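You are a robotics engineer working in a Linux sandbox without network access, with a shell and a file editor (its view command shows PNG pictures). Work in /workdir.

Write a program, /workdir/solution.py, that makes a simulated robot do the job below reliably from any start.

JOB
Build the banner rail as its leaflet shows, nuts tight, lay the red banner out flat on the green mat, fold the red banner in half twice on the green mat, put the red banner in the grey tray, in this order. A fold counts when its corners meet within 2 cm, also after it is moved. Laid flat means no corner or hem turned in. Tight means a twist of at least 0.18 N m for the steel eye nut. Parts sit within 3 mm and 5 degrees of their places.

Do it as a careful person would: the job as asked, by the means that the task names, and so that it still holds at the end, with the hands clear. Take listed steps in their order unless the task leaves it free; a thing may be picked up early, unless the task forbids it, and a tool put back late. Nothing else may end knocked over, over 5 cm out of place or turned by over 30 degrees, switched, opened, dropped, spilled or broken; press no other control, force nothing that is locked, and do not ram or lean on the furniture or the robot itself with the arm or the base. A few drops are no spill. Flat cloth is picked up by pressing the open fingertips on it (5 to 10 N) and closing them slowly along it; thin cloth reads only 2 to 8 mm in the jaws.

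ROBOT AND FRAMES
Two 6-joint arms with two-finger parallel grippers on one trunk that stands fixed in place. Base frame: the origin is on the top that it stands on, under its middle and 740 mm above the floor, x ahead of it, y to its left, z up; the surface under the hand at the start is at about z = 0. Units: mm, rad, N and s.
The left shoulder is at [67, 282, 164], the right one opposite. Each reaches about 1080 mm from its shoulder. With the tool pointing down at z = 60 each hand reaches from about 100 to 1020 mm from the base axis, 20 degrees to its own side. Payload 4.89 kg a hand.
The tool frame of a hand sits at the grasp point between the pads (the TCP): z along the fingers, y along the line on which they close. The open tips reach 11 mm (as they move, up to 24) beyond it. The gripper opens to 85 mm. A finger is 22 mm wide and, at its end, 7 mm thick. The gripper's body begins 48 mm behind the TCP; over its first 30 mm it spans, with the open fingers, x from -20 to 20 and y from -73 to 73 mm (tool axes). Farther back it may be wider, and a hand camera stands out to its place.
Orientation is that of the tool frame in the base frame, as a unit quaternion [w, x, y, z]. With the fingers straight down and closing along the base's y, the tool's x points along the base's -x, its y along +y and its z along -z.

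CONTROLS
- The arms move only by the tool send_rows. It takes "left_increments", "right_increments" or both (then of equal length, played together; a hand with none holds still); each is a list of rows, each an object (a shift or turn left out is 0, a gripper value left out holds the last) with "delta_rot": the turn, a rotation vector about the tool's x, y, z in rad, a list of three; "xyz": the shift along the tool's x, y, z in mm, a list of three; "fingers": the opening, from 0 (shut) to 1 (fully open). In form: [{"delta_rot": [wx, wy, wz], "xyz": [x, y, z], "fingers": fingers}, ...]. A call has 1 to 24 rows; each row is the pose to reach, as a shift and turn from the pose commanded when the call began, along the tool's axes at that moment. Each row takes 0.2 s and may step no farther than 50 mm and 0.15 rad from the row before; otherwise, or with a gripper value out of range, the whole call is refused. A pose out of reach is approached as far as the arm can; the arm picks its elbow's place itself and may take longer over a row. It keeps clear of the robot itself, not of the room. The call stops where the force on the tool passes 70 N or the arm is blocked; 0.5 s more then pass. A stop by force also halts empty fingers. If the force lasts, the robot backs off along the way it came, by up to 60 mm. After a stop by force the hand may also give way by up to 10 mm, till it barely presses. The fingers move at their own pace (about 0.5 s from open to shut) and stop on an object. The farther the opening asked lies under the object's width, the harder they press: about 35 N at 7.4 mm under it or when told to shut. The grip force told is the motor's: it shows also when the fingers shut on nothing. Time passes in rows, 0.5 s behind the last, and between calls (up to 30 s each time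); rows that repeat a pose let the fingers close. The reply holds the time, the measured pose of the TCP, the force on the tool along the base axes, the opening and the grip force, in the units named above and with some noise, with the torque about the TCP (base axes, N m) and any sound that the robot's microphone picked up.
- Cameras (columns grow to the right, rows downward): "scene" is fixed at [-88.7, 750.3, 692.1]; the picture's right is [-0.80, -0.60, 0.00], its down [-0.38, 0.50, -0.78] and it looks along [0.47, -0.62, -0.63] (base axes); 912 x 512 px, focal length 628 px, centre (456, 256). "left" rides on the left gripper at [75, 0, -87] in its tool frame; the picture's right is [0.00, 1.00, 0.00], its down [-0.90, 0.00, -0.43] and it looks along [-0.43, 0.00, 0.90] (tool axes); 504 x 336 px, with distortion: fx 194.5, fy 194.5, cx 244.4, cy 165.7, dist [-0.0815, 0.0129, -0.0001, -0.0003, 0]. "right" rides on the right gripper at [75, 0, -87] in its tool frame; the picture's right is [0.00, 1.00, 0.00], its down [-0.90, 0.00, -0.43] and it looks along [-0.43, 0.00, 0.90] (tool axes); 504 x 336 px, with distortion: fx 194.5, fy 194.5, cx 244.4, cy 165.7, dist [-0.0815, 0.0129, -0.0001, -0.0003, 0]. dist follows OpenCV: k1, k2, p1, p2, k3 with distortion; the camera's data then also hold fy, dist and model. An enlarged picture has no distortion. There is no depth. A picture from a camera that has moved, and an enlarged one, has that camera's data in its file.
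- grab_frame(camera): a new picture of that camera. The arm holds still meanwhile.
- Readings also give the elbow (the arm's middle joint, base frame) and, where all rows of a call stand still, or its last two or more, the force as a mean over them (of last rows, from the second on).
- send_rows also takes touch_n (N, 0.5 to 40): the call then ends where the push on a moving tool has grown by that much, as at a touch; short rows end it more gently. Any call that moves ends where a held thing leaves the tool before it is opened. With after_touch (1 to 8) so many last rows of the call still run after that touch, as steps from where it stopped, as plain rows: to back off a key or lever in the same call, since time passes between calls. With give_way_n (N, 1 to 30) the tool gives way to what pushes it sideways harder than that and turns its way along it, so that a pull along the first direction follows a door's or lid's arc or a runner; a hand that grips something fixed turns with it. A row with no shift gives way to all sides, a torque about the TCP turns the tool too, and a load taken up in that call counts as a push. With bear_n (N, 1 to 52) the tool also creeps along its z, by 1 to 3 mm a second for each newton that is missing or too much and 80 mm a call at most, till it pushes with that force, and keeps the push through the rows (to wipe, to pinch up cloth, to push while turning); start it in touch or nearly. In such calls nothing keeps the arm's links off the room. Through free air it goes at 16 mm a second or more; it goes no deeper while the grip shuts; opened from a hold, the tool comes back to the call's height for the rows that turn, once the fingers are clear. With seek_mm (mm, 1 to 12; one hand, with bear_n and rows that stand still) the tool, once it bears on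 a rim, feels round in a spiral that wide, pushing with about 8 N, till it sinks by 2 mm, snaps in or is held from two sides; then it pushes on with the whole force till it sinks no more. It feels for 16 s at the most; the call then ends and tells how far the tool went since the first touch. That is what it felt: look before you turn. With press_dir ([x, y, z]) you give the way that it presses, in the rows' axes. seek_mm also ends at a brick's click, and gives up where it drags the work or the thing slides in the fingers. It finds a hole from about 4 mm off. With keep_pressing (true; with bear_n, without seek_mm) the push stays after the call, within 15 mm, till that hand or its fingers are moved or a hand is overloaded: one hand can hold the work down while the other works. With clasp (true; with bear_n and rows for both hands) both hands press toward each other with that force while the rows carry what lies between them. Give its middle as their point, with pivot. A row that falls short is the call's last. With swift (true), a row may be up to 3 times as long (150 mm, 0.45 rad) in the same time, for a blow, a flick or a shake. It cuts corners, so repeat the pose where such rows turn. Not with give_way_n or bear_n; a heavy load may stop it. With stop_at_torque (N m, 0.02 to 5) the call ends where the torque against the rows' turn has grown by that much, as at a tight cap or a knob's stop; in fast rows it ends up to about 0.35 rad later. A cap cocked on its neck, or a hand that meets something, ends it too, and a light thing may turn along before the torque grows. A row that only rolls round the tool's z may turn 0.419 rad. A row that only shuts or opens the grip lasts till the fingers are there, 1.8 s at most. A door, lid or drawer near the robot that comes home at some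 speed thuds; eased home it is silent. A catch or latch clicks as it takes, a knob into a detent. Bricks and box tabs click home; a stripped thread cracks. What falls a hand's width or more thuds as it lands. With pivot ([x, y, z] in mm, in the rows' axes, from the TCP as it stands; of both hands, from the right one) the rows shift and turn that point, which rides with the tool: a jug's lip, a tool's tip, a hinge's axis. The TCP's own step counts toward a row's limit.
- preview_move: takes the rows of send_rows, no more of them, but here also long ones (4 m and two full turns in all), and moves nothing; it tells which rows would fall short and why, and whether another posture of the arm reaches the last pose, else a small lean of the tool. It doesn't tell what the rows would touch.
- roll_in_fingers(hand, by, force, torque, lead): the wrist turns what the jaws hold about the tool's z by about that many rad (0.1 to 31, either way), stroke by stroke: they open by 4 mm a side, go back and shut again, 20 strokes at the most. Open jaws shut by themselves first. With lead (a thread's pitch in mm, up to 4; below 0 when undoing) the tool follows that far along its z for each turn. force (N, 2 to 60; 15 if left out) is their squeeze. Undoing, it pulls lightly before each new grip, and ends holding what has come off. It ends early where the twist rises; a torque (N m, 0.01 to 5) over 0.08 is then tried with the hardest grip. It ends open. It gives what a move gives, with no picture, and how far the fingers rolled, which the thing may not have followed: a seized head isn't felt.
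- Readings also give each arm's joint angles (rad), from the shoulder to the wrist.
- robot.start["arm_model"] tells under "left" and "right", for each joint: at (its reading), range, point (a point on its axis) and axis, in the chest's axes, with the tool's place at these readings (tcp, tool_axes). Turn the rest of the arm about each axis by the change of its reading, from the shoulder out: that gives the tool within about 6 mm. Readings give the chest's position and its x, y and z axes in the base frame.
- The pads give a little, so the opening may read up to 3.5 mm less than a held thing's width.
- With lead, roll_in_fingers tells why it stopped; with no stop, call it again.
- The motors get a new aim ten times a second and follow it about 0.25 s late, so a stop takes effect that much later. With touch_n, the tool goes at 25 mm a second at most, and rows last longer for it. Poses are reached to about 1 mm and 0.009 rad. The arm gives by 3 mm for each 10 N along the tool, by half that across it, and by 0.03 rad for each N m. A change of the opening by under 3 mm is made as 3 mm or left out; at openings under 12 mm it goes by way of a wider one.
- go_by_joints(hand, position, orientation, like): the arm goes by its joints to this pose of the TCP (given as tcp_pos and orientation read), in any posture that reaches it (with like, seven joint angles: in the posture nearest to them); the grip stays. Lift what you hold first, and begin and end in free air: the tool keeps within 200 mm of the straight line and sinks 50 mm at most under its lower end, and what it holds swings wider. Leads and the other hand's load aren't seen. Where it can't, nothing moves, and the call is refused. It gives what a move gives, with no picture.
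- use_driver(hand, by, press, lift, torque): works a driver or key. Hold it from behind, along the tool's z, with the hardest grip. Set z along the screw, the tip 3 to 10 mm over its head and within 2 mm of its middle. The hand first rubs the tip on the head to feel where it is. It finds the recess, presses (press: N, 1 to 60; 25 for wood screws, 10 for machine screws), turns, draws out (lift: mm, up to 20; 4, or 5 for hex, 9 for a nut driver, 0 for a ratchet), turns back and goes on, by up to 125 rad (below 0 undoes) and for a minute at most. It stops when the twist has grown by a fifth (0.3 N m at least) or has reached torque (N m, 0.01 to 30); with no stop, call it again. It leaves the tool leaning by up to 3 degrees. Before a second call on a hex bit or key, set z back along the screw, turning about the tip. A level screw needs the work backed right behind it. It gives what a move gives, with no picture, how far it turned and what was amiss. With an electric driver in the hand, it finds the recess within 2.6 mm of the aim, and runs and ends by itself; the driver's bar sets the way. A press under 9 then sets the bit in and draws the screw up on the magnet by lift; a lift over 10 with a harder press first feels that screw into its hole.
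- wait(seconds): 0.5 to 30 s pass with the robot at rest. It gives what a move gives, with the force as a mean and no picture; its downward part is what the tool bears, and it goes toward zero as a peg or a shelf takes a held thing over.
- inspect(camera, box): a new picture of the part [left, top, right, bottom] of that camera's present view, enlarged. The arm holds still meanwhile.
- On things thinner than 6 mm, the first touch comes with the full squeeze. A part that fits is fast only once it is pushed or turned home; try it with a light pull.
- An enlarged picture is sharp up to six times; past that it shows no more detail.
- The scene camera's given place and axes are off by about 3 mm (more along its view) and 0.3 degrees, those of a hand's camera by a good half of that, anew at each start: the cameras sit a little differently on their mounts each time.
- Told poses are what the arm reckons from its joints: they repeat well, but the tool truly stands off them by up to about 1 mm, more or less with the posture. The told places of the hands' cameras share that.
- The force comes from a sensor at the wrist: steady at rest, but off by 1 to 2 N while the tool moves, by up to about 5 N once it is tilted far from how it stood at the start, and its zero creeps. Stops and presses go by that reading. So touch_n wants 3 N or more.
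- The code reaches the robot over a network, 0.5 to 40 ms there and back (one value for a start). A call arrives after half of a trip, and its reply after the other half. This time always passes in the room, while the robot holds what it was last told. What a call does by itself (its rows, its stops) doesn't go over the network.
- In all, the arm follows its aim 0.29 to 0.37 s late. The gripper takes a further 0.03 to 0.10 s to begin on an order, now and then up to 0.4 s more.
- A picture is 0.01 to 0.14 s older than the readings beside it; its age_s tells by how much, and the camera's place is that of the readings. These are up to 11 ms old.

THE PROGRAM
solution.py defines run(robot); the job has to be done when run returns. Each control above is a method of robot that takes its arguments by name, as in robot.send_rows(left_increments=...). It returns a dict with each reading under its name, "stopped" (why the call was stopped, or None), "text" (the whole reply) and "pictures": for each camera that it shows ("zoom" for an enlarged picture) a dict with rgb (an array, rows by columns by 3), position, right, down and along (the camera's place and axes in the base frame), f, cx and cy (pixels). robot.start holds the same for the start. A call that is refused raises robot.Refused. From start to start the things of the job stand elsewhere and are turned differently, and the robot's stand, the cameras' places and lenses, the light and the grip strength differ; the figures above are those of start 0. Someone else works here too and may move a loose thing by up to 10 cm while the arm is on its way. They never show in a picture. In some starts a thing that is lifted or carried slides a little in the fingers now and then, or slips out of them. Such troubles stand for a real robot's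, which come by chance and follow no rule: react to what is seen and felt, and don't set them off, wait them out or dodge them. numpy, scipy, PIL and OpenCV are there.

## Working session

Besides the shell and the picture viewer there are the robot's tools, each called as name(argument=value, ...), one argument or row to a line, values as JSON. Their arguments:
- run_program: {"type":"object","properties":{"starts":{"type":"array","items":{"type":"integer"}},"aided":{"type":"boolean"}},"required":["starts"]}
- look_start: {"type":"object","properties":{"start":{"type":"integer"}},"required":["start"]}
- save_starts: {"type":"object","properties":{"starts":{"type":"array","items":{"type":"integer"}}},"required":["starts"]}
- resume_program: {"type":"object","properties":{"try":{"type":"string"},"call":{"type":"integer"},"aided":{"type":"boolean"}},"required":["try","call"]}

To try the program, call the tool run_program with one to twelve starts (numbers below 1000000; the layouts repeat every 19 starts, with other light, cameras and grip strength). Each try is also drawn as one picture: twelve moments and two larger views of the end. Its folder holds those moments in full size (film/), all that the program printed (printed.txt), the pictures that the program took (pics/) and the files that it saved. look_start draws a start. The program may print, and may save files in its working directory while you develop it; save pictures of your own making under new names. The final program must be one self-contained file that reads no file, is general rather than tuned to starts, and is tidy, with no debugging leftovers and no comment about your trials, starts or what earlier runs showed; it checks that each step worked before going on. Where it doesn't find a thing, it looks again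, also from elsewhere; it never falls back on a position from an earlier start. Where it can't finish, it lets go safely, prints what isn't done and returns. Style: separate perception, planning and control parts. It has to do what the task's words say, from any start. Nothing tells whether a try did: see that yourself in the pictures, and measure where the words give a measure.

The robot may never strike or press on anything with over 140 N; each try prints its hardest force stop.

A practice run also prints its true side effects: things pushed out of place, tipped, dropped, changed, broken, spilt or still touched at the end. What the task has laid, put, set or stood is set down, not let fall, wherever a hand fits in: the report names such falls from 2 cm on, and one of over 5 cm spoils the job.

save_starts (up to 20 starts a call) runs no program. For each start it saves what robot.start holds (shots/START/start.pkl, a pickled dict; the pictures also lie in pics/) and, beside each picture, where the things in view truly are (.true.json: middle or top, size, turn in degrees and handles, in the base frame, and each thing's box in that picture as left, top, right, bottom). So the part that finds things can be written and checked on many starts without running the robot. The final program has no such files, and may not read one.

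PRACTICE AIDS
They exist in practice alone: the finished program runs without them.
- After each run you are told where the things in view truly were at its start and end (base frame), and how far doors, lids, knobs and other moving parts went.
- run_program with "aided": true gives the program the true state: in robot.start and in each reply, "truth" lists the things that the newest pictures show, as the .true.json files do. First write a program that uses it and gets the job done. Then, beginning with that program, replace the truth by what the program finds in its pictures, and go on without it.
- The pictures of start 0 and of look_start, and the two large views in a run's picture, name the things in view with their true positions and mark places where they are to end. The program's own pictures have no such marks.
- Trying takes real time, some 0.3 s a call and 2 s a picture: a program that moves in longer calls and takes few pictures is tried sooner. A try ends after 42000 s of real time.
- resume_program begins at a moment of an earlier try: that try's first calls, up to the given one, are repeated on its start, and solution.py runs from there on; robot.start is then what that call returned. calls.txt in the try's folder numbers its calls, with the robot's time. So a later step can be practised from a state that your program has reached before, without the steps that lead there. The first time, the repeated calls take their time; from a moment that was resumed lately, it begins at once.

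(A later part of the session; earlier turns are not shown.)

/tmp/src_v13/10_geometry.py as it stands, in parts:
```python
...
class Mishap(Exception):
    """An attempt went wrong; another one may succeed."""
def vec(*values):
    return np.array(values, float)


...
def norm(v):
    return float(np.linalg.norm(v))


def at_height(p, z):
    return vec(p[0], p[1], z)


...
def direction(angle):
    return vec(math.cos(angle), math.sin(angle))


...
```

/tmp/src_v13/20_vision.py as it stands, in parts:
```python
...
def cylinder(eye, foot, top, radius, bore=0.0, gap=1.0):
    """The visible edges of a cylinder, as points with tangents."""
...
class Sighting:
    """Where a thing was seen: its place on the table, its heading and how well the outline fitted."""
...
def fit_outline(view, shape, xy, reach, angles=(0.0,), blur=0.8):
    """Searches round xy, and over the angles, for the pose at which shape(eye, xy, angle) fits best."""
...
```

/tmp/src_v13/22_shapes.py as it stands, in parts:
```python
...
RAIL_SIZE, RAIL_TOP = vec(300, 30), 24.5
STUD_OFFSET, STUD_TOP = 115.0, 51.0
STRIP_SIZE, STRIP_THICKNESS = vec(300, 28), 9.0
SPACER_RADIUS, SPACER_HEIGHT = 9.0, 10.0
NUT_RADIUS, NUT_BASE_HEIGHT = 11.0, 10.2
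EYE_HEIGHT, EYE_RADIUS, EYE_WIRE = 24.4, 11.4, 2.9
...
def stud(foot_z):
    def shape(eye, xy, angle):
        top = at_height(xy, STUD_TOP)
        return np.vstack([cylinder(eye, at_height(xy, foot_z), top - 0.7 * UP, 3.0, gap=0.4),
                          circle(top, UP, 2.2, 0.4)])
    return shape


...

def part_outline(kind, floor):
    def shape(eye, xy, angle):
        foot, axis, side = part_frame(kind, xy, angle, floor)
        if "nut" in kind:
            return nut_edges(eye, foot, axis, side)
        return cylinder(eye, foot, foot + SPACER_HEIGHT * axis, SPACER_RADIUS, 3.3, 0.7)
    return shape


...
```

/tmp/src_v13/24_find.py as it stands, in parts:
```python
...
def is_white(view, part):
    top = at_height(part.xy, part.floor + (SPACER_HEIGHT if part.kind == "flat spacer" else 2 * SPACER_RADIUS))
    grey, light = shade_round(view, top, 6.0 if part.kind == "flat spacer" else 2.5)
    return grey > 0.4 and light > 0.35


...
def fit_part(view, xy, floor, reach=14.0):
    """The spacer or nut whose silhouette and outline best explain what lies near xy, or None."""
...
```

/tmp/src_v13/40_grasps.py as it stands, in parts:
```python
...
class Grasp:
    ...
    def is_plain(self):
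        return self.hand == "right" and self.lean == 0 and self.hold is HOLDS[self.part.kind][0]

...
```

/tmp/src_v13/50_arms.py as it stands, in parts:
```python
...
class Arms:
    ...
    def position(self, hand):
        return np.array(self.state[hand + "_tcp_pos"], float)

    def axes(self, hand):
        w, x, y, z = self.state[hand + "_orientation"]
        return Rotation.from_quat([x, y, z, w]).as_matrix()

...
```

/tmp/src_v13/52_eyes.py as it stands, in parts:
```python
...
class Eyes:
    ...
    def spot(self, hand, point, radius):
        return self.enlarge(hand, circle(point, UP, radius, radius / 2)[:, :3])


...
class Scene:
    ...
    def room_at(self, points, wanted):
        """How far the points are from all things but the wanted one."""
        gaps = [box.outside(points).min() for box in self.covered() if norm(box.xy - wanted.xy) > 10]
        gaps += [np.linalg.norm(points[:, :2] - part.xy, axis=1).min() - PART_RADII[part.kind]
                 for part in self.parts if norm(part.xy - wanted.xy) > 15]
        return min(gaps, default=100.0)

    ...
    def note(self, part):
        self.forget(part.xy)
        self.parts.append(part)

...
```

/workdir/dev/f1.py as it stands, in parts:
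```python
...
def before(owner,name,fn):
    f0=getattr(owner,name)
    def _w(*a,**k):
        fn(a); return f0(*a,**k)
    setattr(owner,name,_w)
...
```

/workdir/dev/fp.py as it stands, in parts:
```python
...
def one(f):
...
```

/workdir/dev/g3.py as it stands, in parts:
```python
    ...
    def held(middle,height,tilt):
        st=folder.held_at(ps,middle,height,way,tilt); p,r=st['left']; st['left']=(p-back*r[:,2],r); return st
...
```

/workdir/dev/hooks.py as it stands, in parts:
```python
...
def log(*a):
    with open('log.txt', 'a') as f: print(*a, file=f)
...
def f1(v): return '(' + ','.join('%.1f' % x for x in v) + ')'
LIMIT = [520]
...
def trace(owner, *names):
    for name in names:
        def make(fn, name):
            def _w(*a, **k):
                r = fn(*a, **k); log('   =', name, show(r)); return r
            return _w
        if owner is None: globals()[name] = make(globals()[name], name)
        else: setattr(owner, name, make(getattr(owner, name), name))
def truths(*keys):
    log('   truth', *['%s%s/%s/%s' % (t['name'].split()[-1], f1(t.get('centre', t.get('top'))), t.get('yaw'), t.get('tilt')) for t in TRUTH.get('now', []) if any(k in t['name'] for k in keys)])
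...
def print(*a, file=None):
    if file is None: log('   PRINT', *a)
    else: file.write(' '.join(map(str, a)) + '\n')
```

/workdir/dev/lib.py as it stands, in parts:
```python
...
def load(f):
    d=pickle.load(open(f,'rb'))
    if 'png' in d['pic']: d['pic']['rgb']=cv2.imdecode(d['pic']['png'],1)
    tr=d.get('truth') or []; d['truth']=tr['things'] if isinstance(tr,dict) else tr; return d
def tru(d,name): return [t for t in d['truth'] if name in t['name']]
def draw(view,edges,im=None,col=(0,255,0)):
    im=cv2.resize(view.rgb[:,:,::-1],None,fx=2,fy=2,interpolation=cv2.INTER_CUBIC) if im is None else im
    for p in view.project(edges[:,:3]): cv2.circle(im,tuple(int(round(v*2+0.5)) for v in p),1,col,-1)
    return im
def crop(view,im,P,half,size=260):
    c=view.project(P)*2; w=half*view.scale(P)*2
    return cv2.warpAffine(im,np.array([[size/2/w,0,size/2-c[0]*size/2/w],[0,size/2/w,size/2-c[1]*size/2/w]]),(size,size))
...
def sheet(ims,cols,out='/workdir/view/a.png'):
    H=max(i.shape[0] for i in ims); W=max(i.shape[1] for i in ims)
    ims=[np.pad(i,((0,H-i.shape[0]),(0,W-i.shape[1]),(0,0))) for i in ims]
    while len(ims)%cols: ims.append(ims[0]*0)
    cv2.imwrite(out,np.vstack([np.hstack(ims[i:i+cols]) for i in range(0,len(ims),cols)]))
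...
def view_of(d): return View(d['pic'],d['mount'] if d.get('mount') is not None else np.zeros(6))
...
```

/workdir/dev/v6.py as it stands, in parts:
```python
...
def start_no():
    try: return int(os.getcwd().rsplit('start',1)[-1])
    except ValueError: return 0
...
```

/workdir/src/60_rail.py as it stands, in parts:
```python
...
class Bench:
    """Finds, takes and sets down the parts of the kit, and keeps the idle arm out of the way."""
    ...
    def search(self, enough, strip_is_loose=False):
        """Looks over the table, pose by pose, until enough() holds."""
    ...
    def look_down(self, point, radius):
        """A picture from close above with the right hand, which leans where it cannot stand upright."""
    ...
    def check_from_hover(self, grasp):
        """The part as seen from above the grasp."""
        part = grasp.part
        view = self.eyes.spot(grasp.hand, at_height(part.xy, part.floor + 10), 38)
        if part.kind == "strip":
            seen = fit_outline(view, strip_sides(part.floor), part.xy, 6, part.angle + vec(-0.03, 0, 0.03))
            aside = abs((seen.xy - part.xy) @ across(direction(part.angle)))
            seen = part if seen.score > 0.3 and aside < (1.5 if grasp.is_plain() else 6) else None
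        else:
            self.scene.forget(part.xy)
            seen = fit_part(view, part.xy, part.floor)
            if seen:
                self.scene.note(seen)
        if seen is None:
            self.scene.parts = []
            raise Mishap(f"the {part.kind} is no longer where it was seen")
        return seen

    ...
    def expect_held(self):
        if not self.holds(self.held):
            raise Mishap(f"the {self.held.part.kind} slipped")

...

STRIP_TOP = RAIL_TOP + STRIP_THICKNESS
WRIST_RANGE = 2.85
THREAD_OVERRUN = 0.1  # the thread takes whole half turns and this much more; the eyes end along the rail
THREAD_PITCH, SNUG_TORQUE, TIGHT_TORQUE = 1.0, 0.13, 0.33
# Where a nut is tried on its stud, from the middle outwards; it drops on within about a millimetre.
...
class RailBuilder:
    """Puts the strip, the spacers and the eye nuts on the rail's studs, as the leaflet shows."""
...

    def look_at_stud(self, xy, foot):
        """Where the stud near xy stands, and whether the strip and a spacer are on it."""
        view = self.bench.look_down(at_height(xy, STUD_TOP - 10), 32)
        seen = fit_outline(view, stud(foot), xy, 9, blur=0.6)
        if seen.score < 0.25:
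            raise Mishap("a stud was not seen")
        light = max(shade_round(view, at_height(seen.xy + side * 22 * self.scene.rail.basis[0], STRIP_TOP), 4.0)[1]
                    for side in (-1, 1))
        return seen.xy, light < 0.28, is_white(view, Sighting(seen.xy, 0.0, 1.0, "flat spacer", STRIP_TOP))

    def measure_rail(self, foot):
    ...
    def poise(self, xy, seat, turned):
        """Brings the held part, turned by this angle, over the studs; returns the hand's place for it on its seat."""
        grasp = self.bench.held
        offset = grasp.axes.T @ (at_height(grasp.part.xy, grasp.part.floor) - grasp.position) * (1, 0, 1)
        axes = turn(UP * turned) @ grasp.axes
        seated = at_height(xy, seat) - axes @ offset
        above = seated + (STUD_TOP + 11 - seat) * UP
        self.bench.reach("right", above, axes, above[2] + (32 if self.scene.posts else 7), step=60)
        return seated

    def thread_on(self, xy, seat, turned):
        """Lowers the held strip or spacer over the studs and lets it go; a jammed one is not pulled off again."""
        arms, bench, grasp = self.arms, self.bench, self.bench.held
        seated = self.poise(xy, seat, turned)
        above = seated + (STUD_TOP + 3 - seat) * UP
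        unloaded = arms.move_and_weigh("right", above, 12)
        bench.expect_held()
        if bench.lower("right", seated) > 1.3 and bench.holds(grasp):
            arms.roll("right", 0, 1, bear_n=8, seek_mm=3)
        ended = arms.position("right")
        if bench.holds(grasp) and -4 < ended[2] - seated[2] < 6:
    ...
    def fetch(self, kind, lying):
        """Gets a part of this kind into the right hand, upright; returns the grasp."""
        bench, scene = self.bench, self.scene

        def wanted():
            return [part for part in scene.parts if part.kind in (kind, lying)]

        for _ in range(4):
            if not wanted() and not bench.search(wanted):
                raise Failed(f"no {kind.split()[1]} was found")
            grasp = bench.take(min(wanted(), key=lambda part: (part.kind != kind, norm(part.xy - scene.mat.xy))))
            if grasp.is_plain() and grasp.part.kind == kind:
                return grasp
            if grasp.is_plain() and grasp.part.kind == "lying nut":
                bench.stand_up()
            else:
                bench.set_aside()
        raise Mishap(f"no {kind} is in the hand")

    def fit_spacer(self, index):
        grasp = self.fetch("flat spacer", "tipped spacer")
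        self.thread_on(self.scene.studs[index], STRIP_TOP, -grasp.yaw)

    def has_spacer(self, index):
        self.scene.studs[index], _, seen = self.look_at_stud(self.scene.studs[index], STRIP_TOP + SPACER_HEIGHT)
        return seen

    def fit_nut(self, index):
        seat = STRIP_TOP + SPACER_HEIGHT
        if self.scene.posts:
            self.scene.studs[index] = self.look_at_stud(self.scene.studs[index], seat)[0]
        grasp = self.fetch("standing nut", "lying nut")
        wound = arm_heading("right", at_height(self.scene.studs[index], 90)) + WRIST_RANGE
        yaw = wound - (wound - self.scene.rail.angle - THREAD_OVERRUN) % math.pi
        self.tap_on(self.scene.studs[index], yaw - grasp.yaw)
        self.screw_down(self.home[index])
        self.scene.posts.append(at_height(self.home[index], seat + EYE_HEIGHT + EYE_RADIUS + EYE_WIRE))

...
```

```bash
cd /workdir && cat dev/hooks.py; cat dev/lib.py | head -40; for r in runs/090_start*; do echo -n "$r: "; grep -c "lower<tap_on\|tap_on" $r/log.txt; done; grep -n "tap_on" runs/090_start396/log.txt | head -20; grep -n "def tool\|def by_tips\|def finger_reach" -A6 src/10_geometry.py
```

```text
import pickle, time, sys, traceback
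REAL_RUN = run
T0 = time.time(); PICN = [0]; TRUTH = {}
def log(*a):
    with open('log.txt', 'a') as f: print(*a, file=f)
def _who(skip=()):
    f = sys._getframe(2); names = []
    while f and len(names) < 2:
        n = f.f_code.co_name
        if n not in ('call', 'roll', 'play', 'follow', 'move', 'shift', 'travel', 'enlarge', 'spot', 'area', 'whole', 'reach', '<lambda>', '<listcomp>', '<genexpr>', '<dictcomp>', '_call', '_call2', '_w') : names.append(n)
        f = f.f_back
    return '<'.join(names)
def f1(v): return '(' + ','.join('%.1f' % x for x in v) + ')'
LIMIT = [520]
_call0 = Arms.call; CALLN = [0]
def _call(self, control, **k):
    CALLN[0] += 1
    if self.state['time_s'] > LIMIT[0]: raise SystemError('dev time limit')
    try: r = _call0(self, control, **k)
    except Exception as e:
        log(CALLN[0], 'REFUSED', _who(), control, str(e)[:200]); raise
    tr = r.get('truth') or []
    tr = tr['things'] if isinstance(tr, dict) else tr
    TRUTH['now'] = tr
    if control in ('grab_frame', 'inspect'):
        pic = dict(r['pictures']['zoom' if control == 'inspect' else k['camera']]); PICN[0] += 1
        pic['png'] = cv2.imencode('.png', np.asarray(pic.pop('rgb')))[1]
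        name = '%03d_%s' % (PICN[0], _who().split('<')[0])
        pickle.dump({'pic': pic, 'truth': tr, 'hand': k['camera'], 'mount': TRUTH.get('mount', {}).get(k['camera']), 'state': {a: b for a, b in self.state.items() if a not in ('pictures', 'truth', 'text', 'arm_model')}}, open(name + '.pkl', 'wb'))
        log(CALLN[0], '  pic', name)
    elif control == 'preview_move':
        if not r['text'].startswith('every'): log(CALLN[0], '  no', _who(), r['text'][:110].replace('\n', ' '))
    else:
        hs = [h for h in HANDS if h + '_increments' in k or k.get('hand') == h] or HANDS
        opt = ' '.join('%s=%.2g' % (a, b) for a, b in k.items() if isinstance(b, (int, float)) and a != 'swift')
        for key in r:
            if 'sound' in key and r[key]: log('   SOUND', r[key])
        s = (r['stopped'] or ''); s = s.split('): ')[-1][:45] if s else ''
        log(CALLN[0], r['time_s'], _who(), opt, *['%s%s F%s T%.2f j%.2f w%.1f' % (h[0], f1(r[h + '_tcp_pos']), f1(r.get(h + '_mean force', r[h + '_ft_force'])), r[h + '_ft_torque'][2], r[h + '_joint angles'][-1], r[h + '_width']) for h in hs], ('STOP ' + s) if s else '')
    return r
Arms.call = _call
_eyes0 = Eyes.__init__
def _eyes(self, arms):
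    _eyes0(self, arms); TRUTH['mount'] = self.mount
Eyes.__init__ = _eyes
def show(x):
    if isinstance(x, Sighting): return '[%s %s %.0f s%.2f]' % (x.kind, f1(x.xy), math.degrees(x.angle), x.score)
    if isinstance(x, Box): return '[box %s %.1f %s]' % (f1(x.xy), math.degrees(x.angle), f1(x.size))
    if isinstance(x, Grasp): return '[grasp %s %s o%.0f yaw%.2f lean%.2f>%.2f]' % (x.part.kind, x.hand, x.hold.offset, x.yaw, x.lean, x.towards)
    if isinstance(x, np.ndarray): return f1(x.ravel()[:12])
    if isinstance(x, (list, tuple)): return '(' + ' '.join(show(y) for y in x) + ')'
    if isinstance(x, float): return '%.2f' % x
    return str(x)[:150]
def trace(owner, *names):
    for name in names:
        def make(fn, name):
            def _w(*a, **k):
                r = fn(*a, **k); log('   =', name, show(r)); return r
            return _w
        if owner is None: globals()[name] = make(globals()[name], name)
        else: setattr(owner, name, make(getattr(owner, name), name))
def truths(*keys):
    log('   truth', *['%s%s/%s/%s' % (t['name'].split()[-1], f1(t.get('centre', t.get('top'))), t.get('yaw'), t.get('tilt')) for t in TRUTH.get('now', []) if any(k in t['name'] for k in keys)])
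def guarded(go):
    def run(robot):
        try: go(robot)
        except Exception: log(traceback.format_exc())
        log('real', time.time() - T0)
    return run

def print(*a, file=None):
    if file is None: log('   PRINT', *a)
    else: file.write(' '.join(map(str, a)) + '\n')
import glob,pickle,sys,os,time,json
src=''.join(open(f).read() for f in sorted(glob.glob('/workdir/src/*.py')))
exec(compile(src,'src','exec'),globals())
def load(f):
    d=pickle.load(open(f,'rb'))
    if 'png' in d['pic']: d['pic']['rgb']=cv2.imdecode(d['pic']['png'],1)
    tr=d.get('truth') or []; d['truth']=tr['things'] if isinstance(tr,dict) else tr; return d
def tru(d,name): return [t for t in d['truth'] if name in t['name']]
def draw(view,edges,im=None,col=(0,255,0)):
    im=cv2.resize(view.rgb[:,:,::-1],None,fx=2,fy=2,interpolation=cv2.INTER_CUBIC) if im is None else im
    for p in view.project(edges[:,:3]): cv2.circle(im,tuple(int(round(v*2+0.5)) for v in p),1,col,-1)
    return im
def crop(view,im,P,half,size=260):
    c=view.project(P)*2; w=half*view.scale(P)*2
    return cv2.warpAffine(im,np.array([[size/2/w,0,size/2-c[0]*size/2/w],[0,size/2/w,size/2-c[1]*size/2/w]]),(size,size))
def label(im,t):
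    for k,l in enumerate(t.split('\n')): cv2.putText(im,l,(3,13+14*k),0,0.42,(0,255,255),1)
    return im
def sheet(ims,cols,out='/workdir/view/a.png'):
    H=max(i.shape[0] for i in ims); W=max(i.shape[1] for i in ims)
    ims=[np.pad(i,((0,H-i.shape[0]),(0,W-i.shape[1]),(0,0))) for i in ims]
    while len(ims)%cols: ims.append(ims[0]*0)
    cv2.imwrite(out,np.vstack([np.hstack(ims[i:i+cols]) for i in range(0,len(ims),cols)]))
np.set_printoptions(precision=2,suppress=True,linewidth=160)
def alltruth(R):
    T={}
    for f in sorted(glob.glob(R+'/*.pkl')):
        for t in load(f)['truth']: T[(t['name'],tuple(t.get('centre',t.get('top'))))]=t
    return {'truth':list(T.values())}
def rail_of(d): return np.array([t for t in d['truth'] if t['name']=='banner rail'][0]['centre'])
def view_of(d): return View(d['pic'],d['mount'] if d.get('mount') is not None else np.zeros(6))
def loadpng(f):
    p=json.load(open(f[:-4]+'.json')); p['rgb']=cv2.imread(f)[:,:,::-1].copy(); return p
def viewpng(f): return View(loadpng(f),np.zeros(6))
runs/090_start388: 28
runs/090_start393: 26
runs/090_start396: 10
runs/090_start397: 10
runs/090_start398: 14
runs/090_start399: 14
runs/090_start400: 16
runs/090_start401: 24
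runs/090_start402: 10
runs/090_start403: 32
runs/090_start404: 12
runs/090_start405: 26
235:177 211.4 poise<tap_on  r(257.1,236.9,102.1) F(0.9,0.2,0.5) T0.01 j-2.15 w6.0 
236:178 212.3 tap_on<fit_nut  r(257.6,231.9,103.0) F(0.6,0.1,0.3) T0.01 j-2.17 w6.0 
237:179 213.7 lower<tap_on touch_n=3 r(257.1,231.1,91.6) F(1.4,0.1,1.9) T0.02 j-2.17 w6.0 STOP the force on the tool changed by as much as w
239:180 214.8 tap_on<fit_nut  r(258.0,236.5,94.8) F(1.1,0.1,0.7) T0.01 j-2.16 w6.0 
240:181 215.9 lower<tap_on touch_n=3 r(257.4,236.3,89.7) F(0.8,-0.2,1.6) T0.02 j-2.16 w6.0 STOP the force on the tool changed by as much as w
316:249 348.8 poise<tap_on  r(486.4,233.3,102.2) F(0.8,-0.4,0.5) T0.02 j-2.42 w6.0 
317:250 349.7 tap_on<fit_nut  r(487.4,228.4,102.3) F(0.5,-0.3,-0.6) T0.00 j-2.43 w6.0 
318:251 351.1 lower<tap_on touch_n=3 r(487.2,227.6,91.5) F(1.3,-0.6,1.3) T0.01 j-2.43 w6.0 STOP the force on the tool changed by as much as w
320:252 352.1 tap_on<fit_nut  r(486.9,233.6,94.1) F(1.3,-0.4,-0.5) T0.02 j-2.42 w6.0 
321:253 353.3 lower<tap_on touch_n=3 r(486.7,233.8,89.6) F(0.9,0.1,1.3) T0.01 j-2.42 w6.0 STOP the force on the tool changed by as much as w
72:def tool(yaw=0.0, pitch=0.0):
73-    """Tool axes, fingers down. The camera faces along yaw; pitch > 0 leans the hand that way."""
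74-    return turn([0, 0, yaw]) @ turn([0, pitch, 0]) @ TOOL_DOWN
75-
76-
77-def other(hand):
78-    return "right" if hand == "left" else "left"
--
87:def finger_reach(opening):
88-    """How far the fingertips stand beyond the TCP."""
89-    return 24.0 - 13.0 * (opening / 85.0) ** 2.5
90-
91-
92-def arm_heading(hand, position, axes=TOOL_DOWN):
93-    """The direction in which the arm's plane points when its hand has this pose."""
```

```bash
cd /workdir && python - <<'E'
import glob,re
for R in sorted(glob.glob('runs/090_start*')):
    L=open(R+'/log.txt').read().splitlines(); out=[]; cur=None
    for l in L:
        if 'poise<tap_on' in l:
            cur=[]; out.append(cur)
        elif 'lower<tap_on' in l: cur.append(float(re.search(r'r\(([^)]*)\)',l).group(1).split(',')[2]))
    print(R[-3:],[ (len(c)-1, c[0], round(c[0]-c[-1],1)) for c in out if c])
E
python - <<'E'
import re
p='/workdir/src/24_find.py'; s=open(p).read()
s+='''

def find_spacer(view, xy):
    """The spacer that stands on the strip at xy, or else near it; None if there is none."""
    for reach in (4, 22):
        seen = fit_outline(view, part_outline("flat spacer", STRIP_TOP), xy, reach)
        seen.kind, seen.floor = "flat spacer", STRIP_TOP
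        if seen.score > 0.3 and is_white(view, seen):
            return seen
    return None


def find_held(view, kind, foot):
    """Where a spacer or a nut's base hangs in the fingers, if it is as high as a part with this foot."""
    outline = nut_base(foot[2]) if "nut" in kind else part_outline(kind, foot[2])
    return fit_outline(view, outline, foot[:2], 8, blur=0.6)
'''
open(p,'w').write(s)
p='/workdir/src/22_shapes.py'; s=open(p).read()
s=s.replace('''SPACER_RADIUS, SPACER_HEIGHT''','''STRIP_TOP = RAIL_TOP + STRIP_THICKNESS
SPACER_RADIUS, SPACER_HEIGHT''',1)
s=s.replace('''def part_outline(kind, floor):''','''def nut_base(floor):
    def shape(eye, xy, angle):
        return cylinder(eye, at_height(xy, floor), at_height(xy, floor + NUT_BASE_HEIGHT), NUT_RADIUS, gap=0.7)
    return shape


def part_outline(kind, floor):''',1)
open(p,'w').write(s)
p='/workdir/src/52_eyes.py'; s=open(p).read()
s=s.replace('''        """How far the points are from all things but the wanted one."""
''','''        """How far the points are from all things but the wanted one and what it stands on."""
        if wanted.floor == STRIP_TOP:
            return min(np.linalg.norm(points[:, :2] - xy, axis=1).min() for xy in self.studs) - 3
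''',1)
open(p,'w').write(s)
p='/workdir/src/60_rail.py'; s=open(p).read()
s=s.replace('STRIP_TOP = RAIL_TOP + STRIP_THICKNESS\n','',1)
s=s.replace('''            seen = fit_part(view, part.xy, part.floor)
            if seen:''','''            seen = find_spacer(view, part.xy) if part.floor == STRIP_TOP else fit_part(view, part.xy, part.floor)
            if seen:''',1)
s=s.replace('''    def look_at_stud(self, xy, foot):
        """Where the stud near xy stands, and whether the strip and a spacer are on it."""
        view = self.bench.look_down(at_height(xy, STUD_TOP - 10), 32)
''','''    def look_at_stud(self, xy, foot):
        """Where the bare stud near xy stands, and whether the strip is on it."""
        view = self.bench.look_down(at_height(xy, STUD_TOP - 10), 32)
''',1)
s=s.replace('''        return seen.xy, light < 0.28, is_white(view, Sighting(seen.xy, 0.0, 1.0, "flat spacer", STRIP_TOP))
''','''        return seen.xy, light < 0.28
''',1)
s=s.replace('''        self.bench.reach("right", above, axes, above[2] + (32 if self.scene.posts else 7), step=60)
        return seated
''','''        self.bench.reach("right", above, axes, above[2] + (32 if self.scene.posts else 7), step=60)
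        self.bench.expect_held()
        if grasp.part.kind != "strip":
            self.check_grip(self.arms.position("right") + self.arms.axes("right") @ offset)
        return seated

    def check_grip(self, foot):
        """Makes sure that the held part hangs where it was gripped; one that has slid would miss its stud or jam."""
        kind = self.bench.held.part.kind
        seen = find_held(self.eyes.spot("right", foot, 24), kind, foot)
        if norm(seen.xy - foot[:2]) > SLIDE_ALLOWED[kind]:
            raise Mishap(f"the {kind} has slid in the fingers")
''',1)
s=s.replace('''THREAD_PITCH, SNUG''','''SLIDE_ALLOWED = {"flat spacer": 2.0, "standing nut": 1.8}
THREAD_PITCH, SNUG''',1)
s=s.replace('''key=lambda part: (part.kind != kind, norm(part.xy - scene.mat.xy))))''','''key=lambda part: (part.kind != kind, -part.floor, norm(part.xy - scene.mat.xy))))''',1)
s=s.replace('''        self.scene.studs[index], _, seen = self.look_at_stud(self.scene.studs[index], STRIP_TOP + SPACER_HEIGHT)
        return seen

    def fit_nut(self, index):
        seat = STRIP_TOP + SPACER_HEIGHT
        if self.scene.posts:
            self.scene.studs[index] = self.look_at_stud(self.scene.studs[index], seat)[0]
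        grasp''','''        """Looks at a stud and measures it anew; a spacer that stands beside it is noted as a loose part."""
        xy = self.scene.studs[index]
        view = self.bench.look_down(at_height(xy, STUD_TOP - 10), 32)
        spacer = find_spacer(view, xy)
        if spacer and norm(spacer.xy - xy) > 8:
            self.scene.note(spacer)
            return False
        seen = (fit_outline(view, stud(SPACER_TOP), spacer.xy, 1.5, blur=0.6) if spacer
                else fit_outline(view, stud(STRIP_TOP), xy, 9, blur=0.6))
        if seen.score < 0.25:
            raise Mishap("a stud was not seen")
        self.scene.studs[index] = seen.xy
        return spacer is not None

    def fit_nut(self, index):
        if not self.has_spacer(index):
            return self.fit_spacer(index)
        grasp''',1)
s=s.replace('seat + EYE_HEIGHT + EYE_RADIUS + EYE_WIRE','SPACER_TOP + EYE_HEIGHT + EYE_RADIUS + EYE_WIRE',1)
s=s.replace('WRIST_RANGE = 2.85','SPACER_TOP = STRIP_TOP + SPACER_HEIGHT\nWRIST_RANGE = 2.85',1)
open(p,'w').write(s)
E
awk 'length>130' src/*.py; grep -n "STRIP_TOP =" src/*.py
cat > dev/ts2.py <<'E'
# offline: find_spacer + stud fits on all stud pictures of dev runs
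import sys; sys.path.insert(0,'/workdir/dev')
from lib import *
rows=[]
for f in sorted(sum([glob.glob('/workdir/runs/%s_start*/*look_down*.pkl'%n) for n in sys.argv[1:]],[])):
    d=load(f); v=view_of(d)
    if d['pic']['f']<880 or not tru(d,'banner rail') : continue
    rails=[t for t in d['truth'] if t['name']=='banner rail']
    if not rails: continue
    c=np.array(rails[0]['centre']); aim=v.eye[:2]+vec(56,0)
    st=min([c[:2]+s*115*direction(math.radians(rails[0]['yaw'])) for s in (-1,1)],key=lambda p:norm(p-aim))
    if norm(st-aim)>15: continue
    strip=[t for t in tru(d,'strip') if t['centre'][2]>25]
    if not strip: continue
    sp=[t for t in tru(d,'spacer') if norm(np.array(t['centre'][:2])-st)<25 and t['centre'][2]>30]
    a=fit_outline(v,part_outline('flat spacer',STRIP_TOP),st,4); a.kind,a.floor='flat spacer',STRIP_TOP
    s=find_spacer(v,st)
    if s:
        k=fit_outline(v,stud(SPACER_TOP),s.xy,1.5,blur=0.6); k9=fit_outline(v,stud(SPACER_TOP),st,9,blur=0.6)
        print(f[14:],len(sp),'SP s%.2f'%s.score,s.xy-st,'stud s%.2f'%k.score,k.xy-s.xy,'old',k9.xy-k.xy)
    else:
        k=fit_outline(v,stud(STRIP_TOP),st,9,blur=0.6); w=fit_outline(v,part_outline('flat spacer',STRIP_TOP),st,22)
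        print(f[14:],len(sp),'no s%.2f wide %.2f'%(a.score,w.score),is_white(v,a),'stud s%.2f'%k.score,k.xy-st)
E
timeout 500 python dev/ts2.py 090 > /tmp/ts2.txt; grep -c . /tmp/ts2.txt; grep SP /tmp/ts2.txt; grep " no " /tmp/ts2.txt | sort -k6 | tail -8; grep " 1 no " /tmp/ts2.txt
```

```text
388 [(9, 91.6, 2.6), (2, 91.2, 1.9)]
393 [(8, 92.7, 1.8), (2, 91.7, 2.1)]
396 [(1, 91.6, 1.9), (1, 91.5, 1.9)]
397 [(1, 92.7, 1.9), (1, 92.7, 1.5)]
398 [(2, 92.1, 2.1), (2, 92.2, 2.1)]
399 [(2, 91.8, 2.1), (2, 91.5, 2.0)]
400 [(2, 92.2, 1.6), (2, 91.9, 1.9)]
401 [(5, 91.9, 2.3), (4, 91.7, 2.2)]
402 [(1, 91.6, 1.7), (1, 91.6, 1.9)]
403 [(5, 92.3, 2.5), (8, 92.7, 2.5)]
404 [(1, 91.4, 1.9), (2, 92.3, 2.2)]
405 [(1, 94.5, 2.2), (9, 93.5, 2.6)]
src/22_shapes.py:11:STRIP_TOP = RAIL_TOP + STRIP_THICKNESS
68
090_start388/029_look_down.pkl 1 SP s0.72 [-1.18 -1.24] stud s0.47 [0.29 0.72] old [-0.01  0.01]
090_start388/031_look_down.pkl 1 SP s0.73 [-0.34 -1.34] stud s0.46 [-0.48  0.68] old [-0.04 -0.01]
090_start388/034_look_down.pkl 1 SP s0.74 [-0.35 -0.11] stud s0.40 [-0.79 -0.11] old [-0.02  0.01]
090_start393/071_look_down.pkl 1 SP s0.73 [-0.75  0.32] stud s0.55 [ 0.84 -0.01] old [-0.01  0.  ]
090_start393/083_look_down.pkl 1 SP s0.75 [-1.28  0.9 ] stud s0.49 [ 0.81 -0.31] old [-0.02 -0.05]
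090_start393/087_look_down.pkl 1 SP s0.74 [-0.81  0.58] stud s0.47 [ 0.52 -0.73] old [-0.01 -0.  ]
090_start396/072_look_down.pkl 1 SP s0.70 [ 0.34 -0.16] stud s0.46 [-0.16 -0.81] old [-0.  0.]
090_start396/075_look_down.pkl 1 SP s0.67 [ 0.95 -1.52] stud s0.41 [-0.26  0.34] old [-0.  0.]
090_start396/078_look_down.pkl 1 SP s0.66 [0.17 0.11] stud s0.45 [-0.42 -0.71] old [-0.    0.01]
090_start397/027_look_down.pkl 1 SP s0.73 [-0.7   1.67] stud s0.35 [-0.38  0.04] old [ 0.02 -0.03]
090_start397/039_look_down.pkl 1 SP s0.70 [-0.46  1.92] stud s0.45 [ 0.02 -0.71] old [-0.  0.]
090_start397/042_look_down.pkl 1 SP s0.69 [-0.24  1.05] stud s0.45 [-0.14 -0.34] old [ 0.01 -0.01]
090_start397/046_look_down.pkl 1 SP s0.70 [-0.19  0.96] stud s0.46 [-0.15 -0.33] old [-0.01 -0.01]
090_start397/048_look_down.pkl 1 SP s0.70 [-0.25  1.18] stud s0.47 [-0.23 -0.24] old [-0.   -0.01]
090_start398/031_look_down.pkl 1 SP s0.74 [0.42 0.43] stud s0.55 [-0.22 -0.49] old [ 0.01 -0.  ]
090_start398/033_look_down.pkl 1 SP s0.74 [ 0.43 -1.18] stud s0.45 [-0.5   0.39] old [ 0.02 -0.01]
090_start398/036_look_down.pkl 1 SP s0.76 [-0.15 -0.37] stud s0.49 [ 0.17 -0.51] old [ 0. -0.]
090_start399/067_look_down.pkl 1 SP s0.74 [-1.51 -0.47] stud s0.48 [ 0.23 -0.4 ] old [0.01 0.  ]
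090_start399/069_look_down.pkl 1 SP s0.73 [-0.08 -0.28] stud s0.42 [-0.7  -0.27] old [ 0.01 -0.01]
090_start399/072_look_down.pkl 1 SP s0.74 [-1.48  0.45] stud s0.46 [ 0.1  -0.56] old [0. 0.]
090_start399/075_look_down.pkl 1 SP s0.73 [-1.3  0.5] stud s0.47 [ 0.05 -0.63] old [-0.02 -0.  ]
090_start399/077_look_down.pkl 1 SP s0.74 [-1.3   0.43] stud s0.48 [ 0.02 -0.63] old [ 0.   -0.01]
090_start400/030_look_down.pkl 1 SP s0.73 [-0.48 -0.82] stud s0.51 [-0.16  0.46] old [-0.01 -0.01]
090_start400/032_look_down.pkl 1 SP s0.69 [-0.67 -0.59] stud s0.41 [-0.24  0.56] old [-2.87 -1.66]
090_start400/041_look_down.pkl 1 SP s0.70 [-1.   -0.22] stud s0.45 [-0.19 -0.64] old [-0.   -0.01]
090_start400/055_look_down.pkl 1 SP s0.71 [-0.74 -0.36] stud s0.47 [-0.08 -0.66] old [-0. -0.]
090_start401/039_look_down.pkl 1 SP s0.73 [ 0.09 -0.28] stud s0.56 [0.19 0.32] old [-0.01  0.  ]
090_start401/053_look_down.pkl 1 SP s0.74 [1.51 0.02] stud s0.44 [-0.6   0.26] old [-0.01  0.  ]
090_start401/057_look_down.pkl 1 SP s0.74 [1.33 0.76] stud s0.45 [-0.28 -0.59] old [-0.02 -0.  ]
090_start402/059_look_down.pkl 1 SP s0.72 [-0.49  0.65] stud s0.49 [ 0.58 -0.39] old [0.01 0.05]
090_start402/061_look_down.pkl 1 SP s0.74 [-0.9   1.08] stud s0.44 [ 0.24 -0.37] old [-0. -0.]
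090_start402/064_look_down.pkl 1 SP s0.73 [-0.04  0.32] stud s0.42 [-0.34 -0.56] old [-0.    0.03]
090_start403/048_look_down.pkl 1 SP s0.72 [0.04 1.44] stud s0.46 [ 0.45 -0.67] old [ 0.   -0.01]
090_start403/051_look_down.pkl 1 SP s0.72 [0.7  1.85] stud s0.44 [-0.42 -0.68] old [ 0.02 -0.  ]
090_start403/054_look_down.pkl 1 SP s0.73 [-0.23  1.32] stud s0.43 [-0.38 -0.6 ] old [-0.  0.]
090_start404/029_look_down.pkl 1 SP s0.72 [0.39 1.07] stud s0.52 [ 0.29 -0.7 ] old [-0.01 -0.  ]
090_start404/031_look_down.pkl 1 SP s0.75 [0.64 1.08] stud s0.48 [-0.11 -0.38] old [-0.01 -0.16]
090_start404/034_look_down.pkl 1 SP s0.73 [ 0.62 -0.22] stud s0.36 [-2.69 -0.1 ] old [ 0.   -0.01]
090_start405/069_look_down.pkl 1 SP s0.72 [-0.16 -0.04] stud s0.48 [ 0.64 -0.08] old [0.02 0.  ]
090_start405/071_look_down.pkl 1 SP s0.73 [-0.01 -1.12] stud s0.36 [-2.5  -0.14] old [-0.01 -0.  ]
090_start405/075_look_down.pkl 1 SP s0.74 [-0.72 -1.83] stud s0.31 [-2.51 -0.68] old [-0.04  0.01]
090_start393/025_look_down.pkl 0 no s0.16 wide 0.22 False stud s0.58 [-0.52  0.91]
090_start388/026_look_down.pkl 0 no s0.22 wide 0.22 False stud s0.58 [-0.64 -0.96]
090_start397/024_look_down.pkl 0 no s0.18 wide 0.22 False stud s0.60 [-0.06  1.37]
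090_start401/027_look_down.pkl 0 no s0.18 wide 0.23 False stud s0.55 [ 0.15 -0.2 ]
090_start399/025_look_down.pkl 0 no s0.23 wide 0.23 False stud s0.60 [-1.37 -0.39]
090_start388/025_look_down.pkl 0 no s0.25 wide 0.25 False stud s0.56 [-1.03 -1.47]
090_start396/027_look_down.pkl 0 no s0.25 wide 0.25 False stud s0.58 [-0.  -0.7]
090_start396/028_look_down.pkl 0 no s0.19 wide 0.27 False stud s0.61 [ 0.02 -0.01]
```

```bash
cd /workdir && cat > dev/ts3.py <<'E'
import sys; sys.path.insert(0,'/workdir/dev')
from lib import *
out=[];ims=[]
for f in sorted(sum([glob.glob('/workdir/runs/%s_start*/*look_down*.pkl'%n) for n in sys.argv[1:]],[])):
    d=load(f); v=view_of(d)
    if d['pic']['f']<880 or not [t for t in tru(d,'spacer') if t['centre'][2]>30]: continue
    st=v.eye[:2]+vec(56,0)
    s=fit_outline(v,part_outline('flat spacer',STRIP_TOP),st,6)
    if s.score<0.45: continue
    a=fit_outline(v,stud(SPACER_TOP),s.xy,1.5,blur=0.6); b=fit_outline(v,stud(SPACER_TOP),s.xy,0.8,blur=0.3)
    out.append((norm(a.xy-s.xy),norm(b.xy-s.xy),norm(a.xy-b.xy),b.score))
    if out[-1][0]>1.1 or out[-1][1]>1.1 or out[-1][2]>0.3:
        print(f[14:],a.xy-s.xy,'%.2f'%a.score,b.xy-s.xy,'%.2f'%b.score)
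        im=draw(v,stud(SPACER_TOP)(v.eye,b.xy,0)[::3]); ims.append(crop(v,im,at_height(s.xy,47),12,220))
o=np.array(out); print(len(o),'max',o.max(0),'min',o.min(0),'mean',o.mean(0))
sheet(ims[:18],6)
E
timeout 550 python dev/ts3.py 090 089 088 087 086
```

```text
088_start378/030_look_down.pkl [-0.16 -0.18] 0.40 [0.07 0.41] 0.42
088_start382/028_look_down.pkl [1.02 0.05] 0.49 [ 0.61 -0.06] 0.48
088_start382/031_look_down.pkl [-0.55  0.17] 0.37 [0.04 0.67] 0.43
088_start383/042_look_down.pkl [-0.54 -0.61] 0.44 [-0.48  0.03] 0.42
089_start387/032_look_down.pkl [-0.37  0.44] 0.38 [-0.53  0.1 ] 0.37
089_start390/052_look_down.pkl [-2.61 -0.01] 0.34 [0.32 0.76] 0.41
089_start391/032_look_down.pkl [-2.68 -0.19] 0.36 [0.1  0.72] 0.45
089_start394/061_look_down.pkl [-0.12 -0.58] 0.46 [ 0.42 -0.8 ] 0.43
090_start397/027_look_down.pkl [-0.41  0.05] 0.35 [ 0.7  -0.51] 0.45
090_start399/067_look_down.pkl [ 0.25 -0.42] 0.48 [ 0.78 -0.44] 0.47
090_start404/034_look_down.pkl [-2.69 -0.11] 0.36 [0.31 0.61] 0.44
090_start405/071_look_down.pkl [-2.51 -0.14] 0.36 [0.47 0.77] 0.45
090_start405/075_look_down.pkl [-2.55 -0.69] 0.31 [0.52 0.74] 0.41
94 max [2.69 1.03 3.39 0.56] min [0.24 0.34 0.   0.37] mean [0.76 0.67 0.24 0.46]
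```

View /workdir/view/a.png

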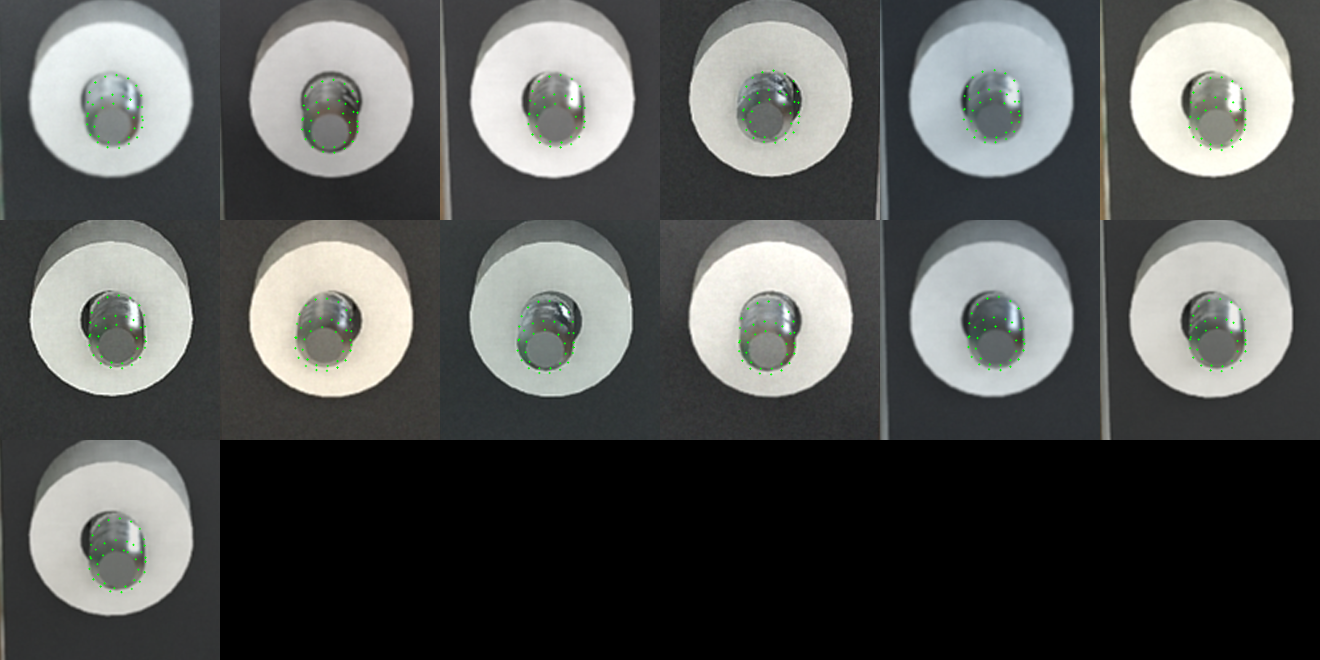

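```bash
cd /workdir && python - <<'E'
p='/workdir/src/60_rail.py'; s=open(p).read()
s=s.replace('stud(SPACER_TOP), spacer.xy, 1.5, blur=0.6)','stud(SPACER_TOP), spacer.xy, 0.8, blur=0.3)',1)
open(p,'w').write(s)
p='/workdir/src/24_find.py'; s=open(p).read()
s=s.replace('if seen.score > 0.3 and is_white(view, seen):\n            return seen','if seen.score > 0.45 and is_white(view, seen):\n            return seen',1)
open(p,'w').write(s)
E
cat > dev/n4.py <<'E'
# rail only, with off-centre grips and misplaced spacers
CLOTH_TIME[0]=0; LIMIT[0]=900
trace(RailBuilder,'feel_strip','seat_rail','has_spacer'); trace(None,'find_spacer')
RNG=np.random.default_rng(start_no())
_grip0=Bench.grip; SEEN={}
def _grip(self,grasp):
    k=grasp.part.kind; TRUTH['dx']=0
    if k in SLIDE_ALLOWED and grasp.is_plain():
        SEEN[k]=SEEN.get(k,0)+1
        if SEEN[k] in (1,3) and start_no()%4!=1:
            dx=float(RNG.choice([-5,-3.5,-2.5,2.5,3.5,5])); TRUTH['dx']=dx; d=dx*grasp.axes[:,0]
            grasp.position=grasp.position+d; grasp.part.xy=grasp.part.xy+d[:2]
    return _grip0(self,grasp)
Bench.grip=_grip
_fh=find_held
def find_held(view,kind,foot):
    r=_fh(view,kind,foot); ax=TRUTH['rb'].arms.axes('right')
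    pickle.dump({'foot':foot,'kind':kind,'dx':TRUTH['dx'],'axes':ax},open('held_%03d.dat'%PICN[0],'wb'))
    log('   = HELD',kind,'made %.1f'%-TRUTH['dx'],'seen',f1((r.xy-foot[:2])@ax[:2,:2]),'s%.2f'%r.score); truths('nut','spacer'); return r
before(RailBuilder,'build',lambda a:TRUTH.__setitem__('rb',a[0]))
_th=RailBuilder.thread_on
def _thread(self,xy,seat,turned):
    if seat==STRIP_TOP and start_no()%4==1:
        SEEN['t']=SEEN.get('t',0)+1
        if SEEN['t'] in (1,3):
            xy=xy+13.5*direction(RNG.choice([0,math.pi])+RNG.uniform(-0.5,0.5)); log('   = STRAY',f1(xy))
    return _th(self,xy,seat,turned)
RailBuilder.thread_on=_thread
E
dev/build.sh f2 v4 v6 f4 n4
```

```text
(no output)
```

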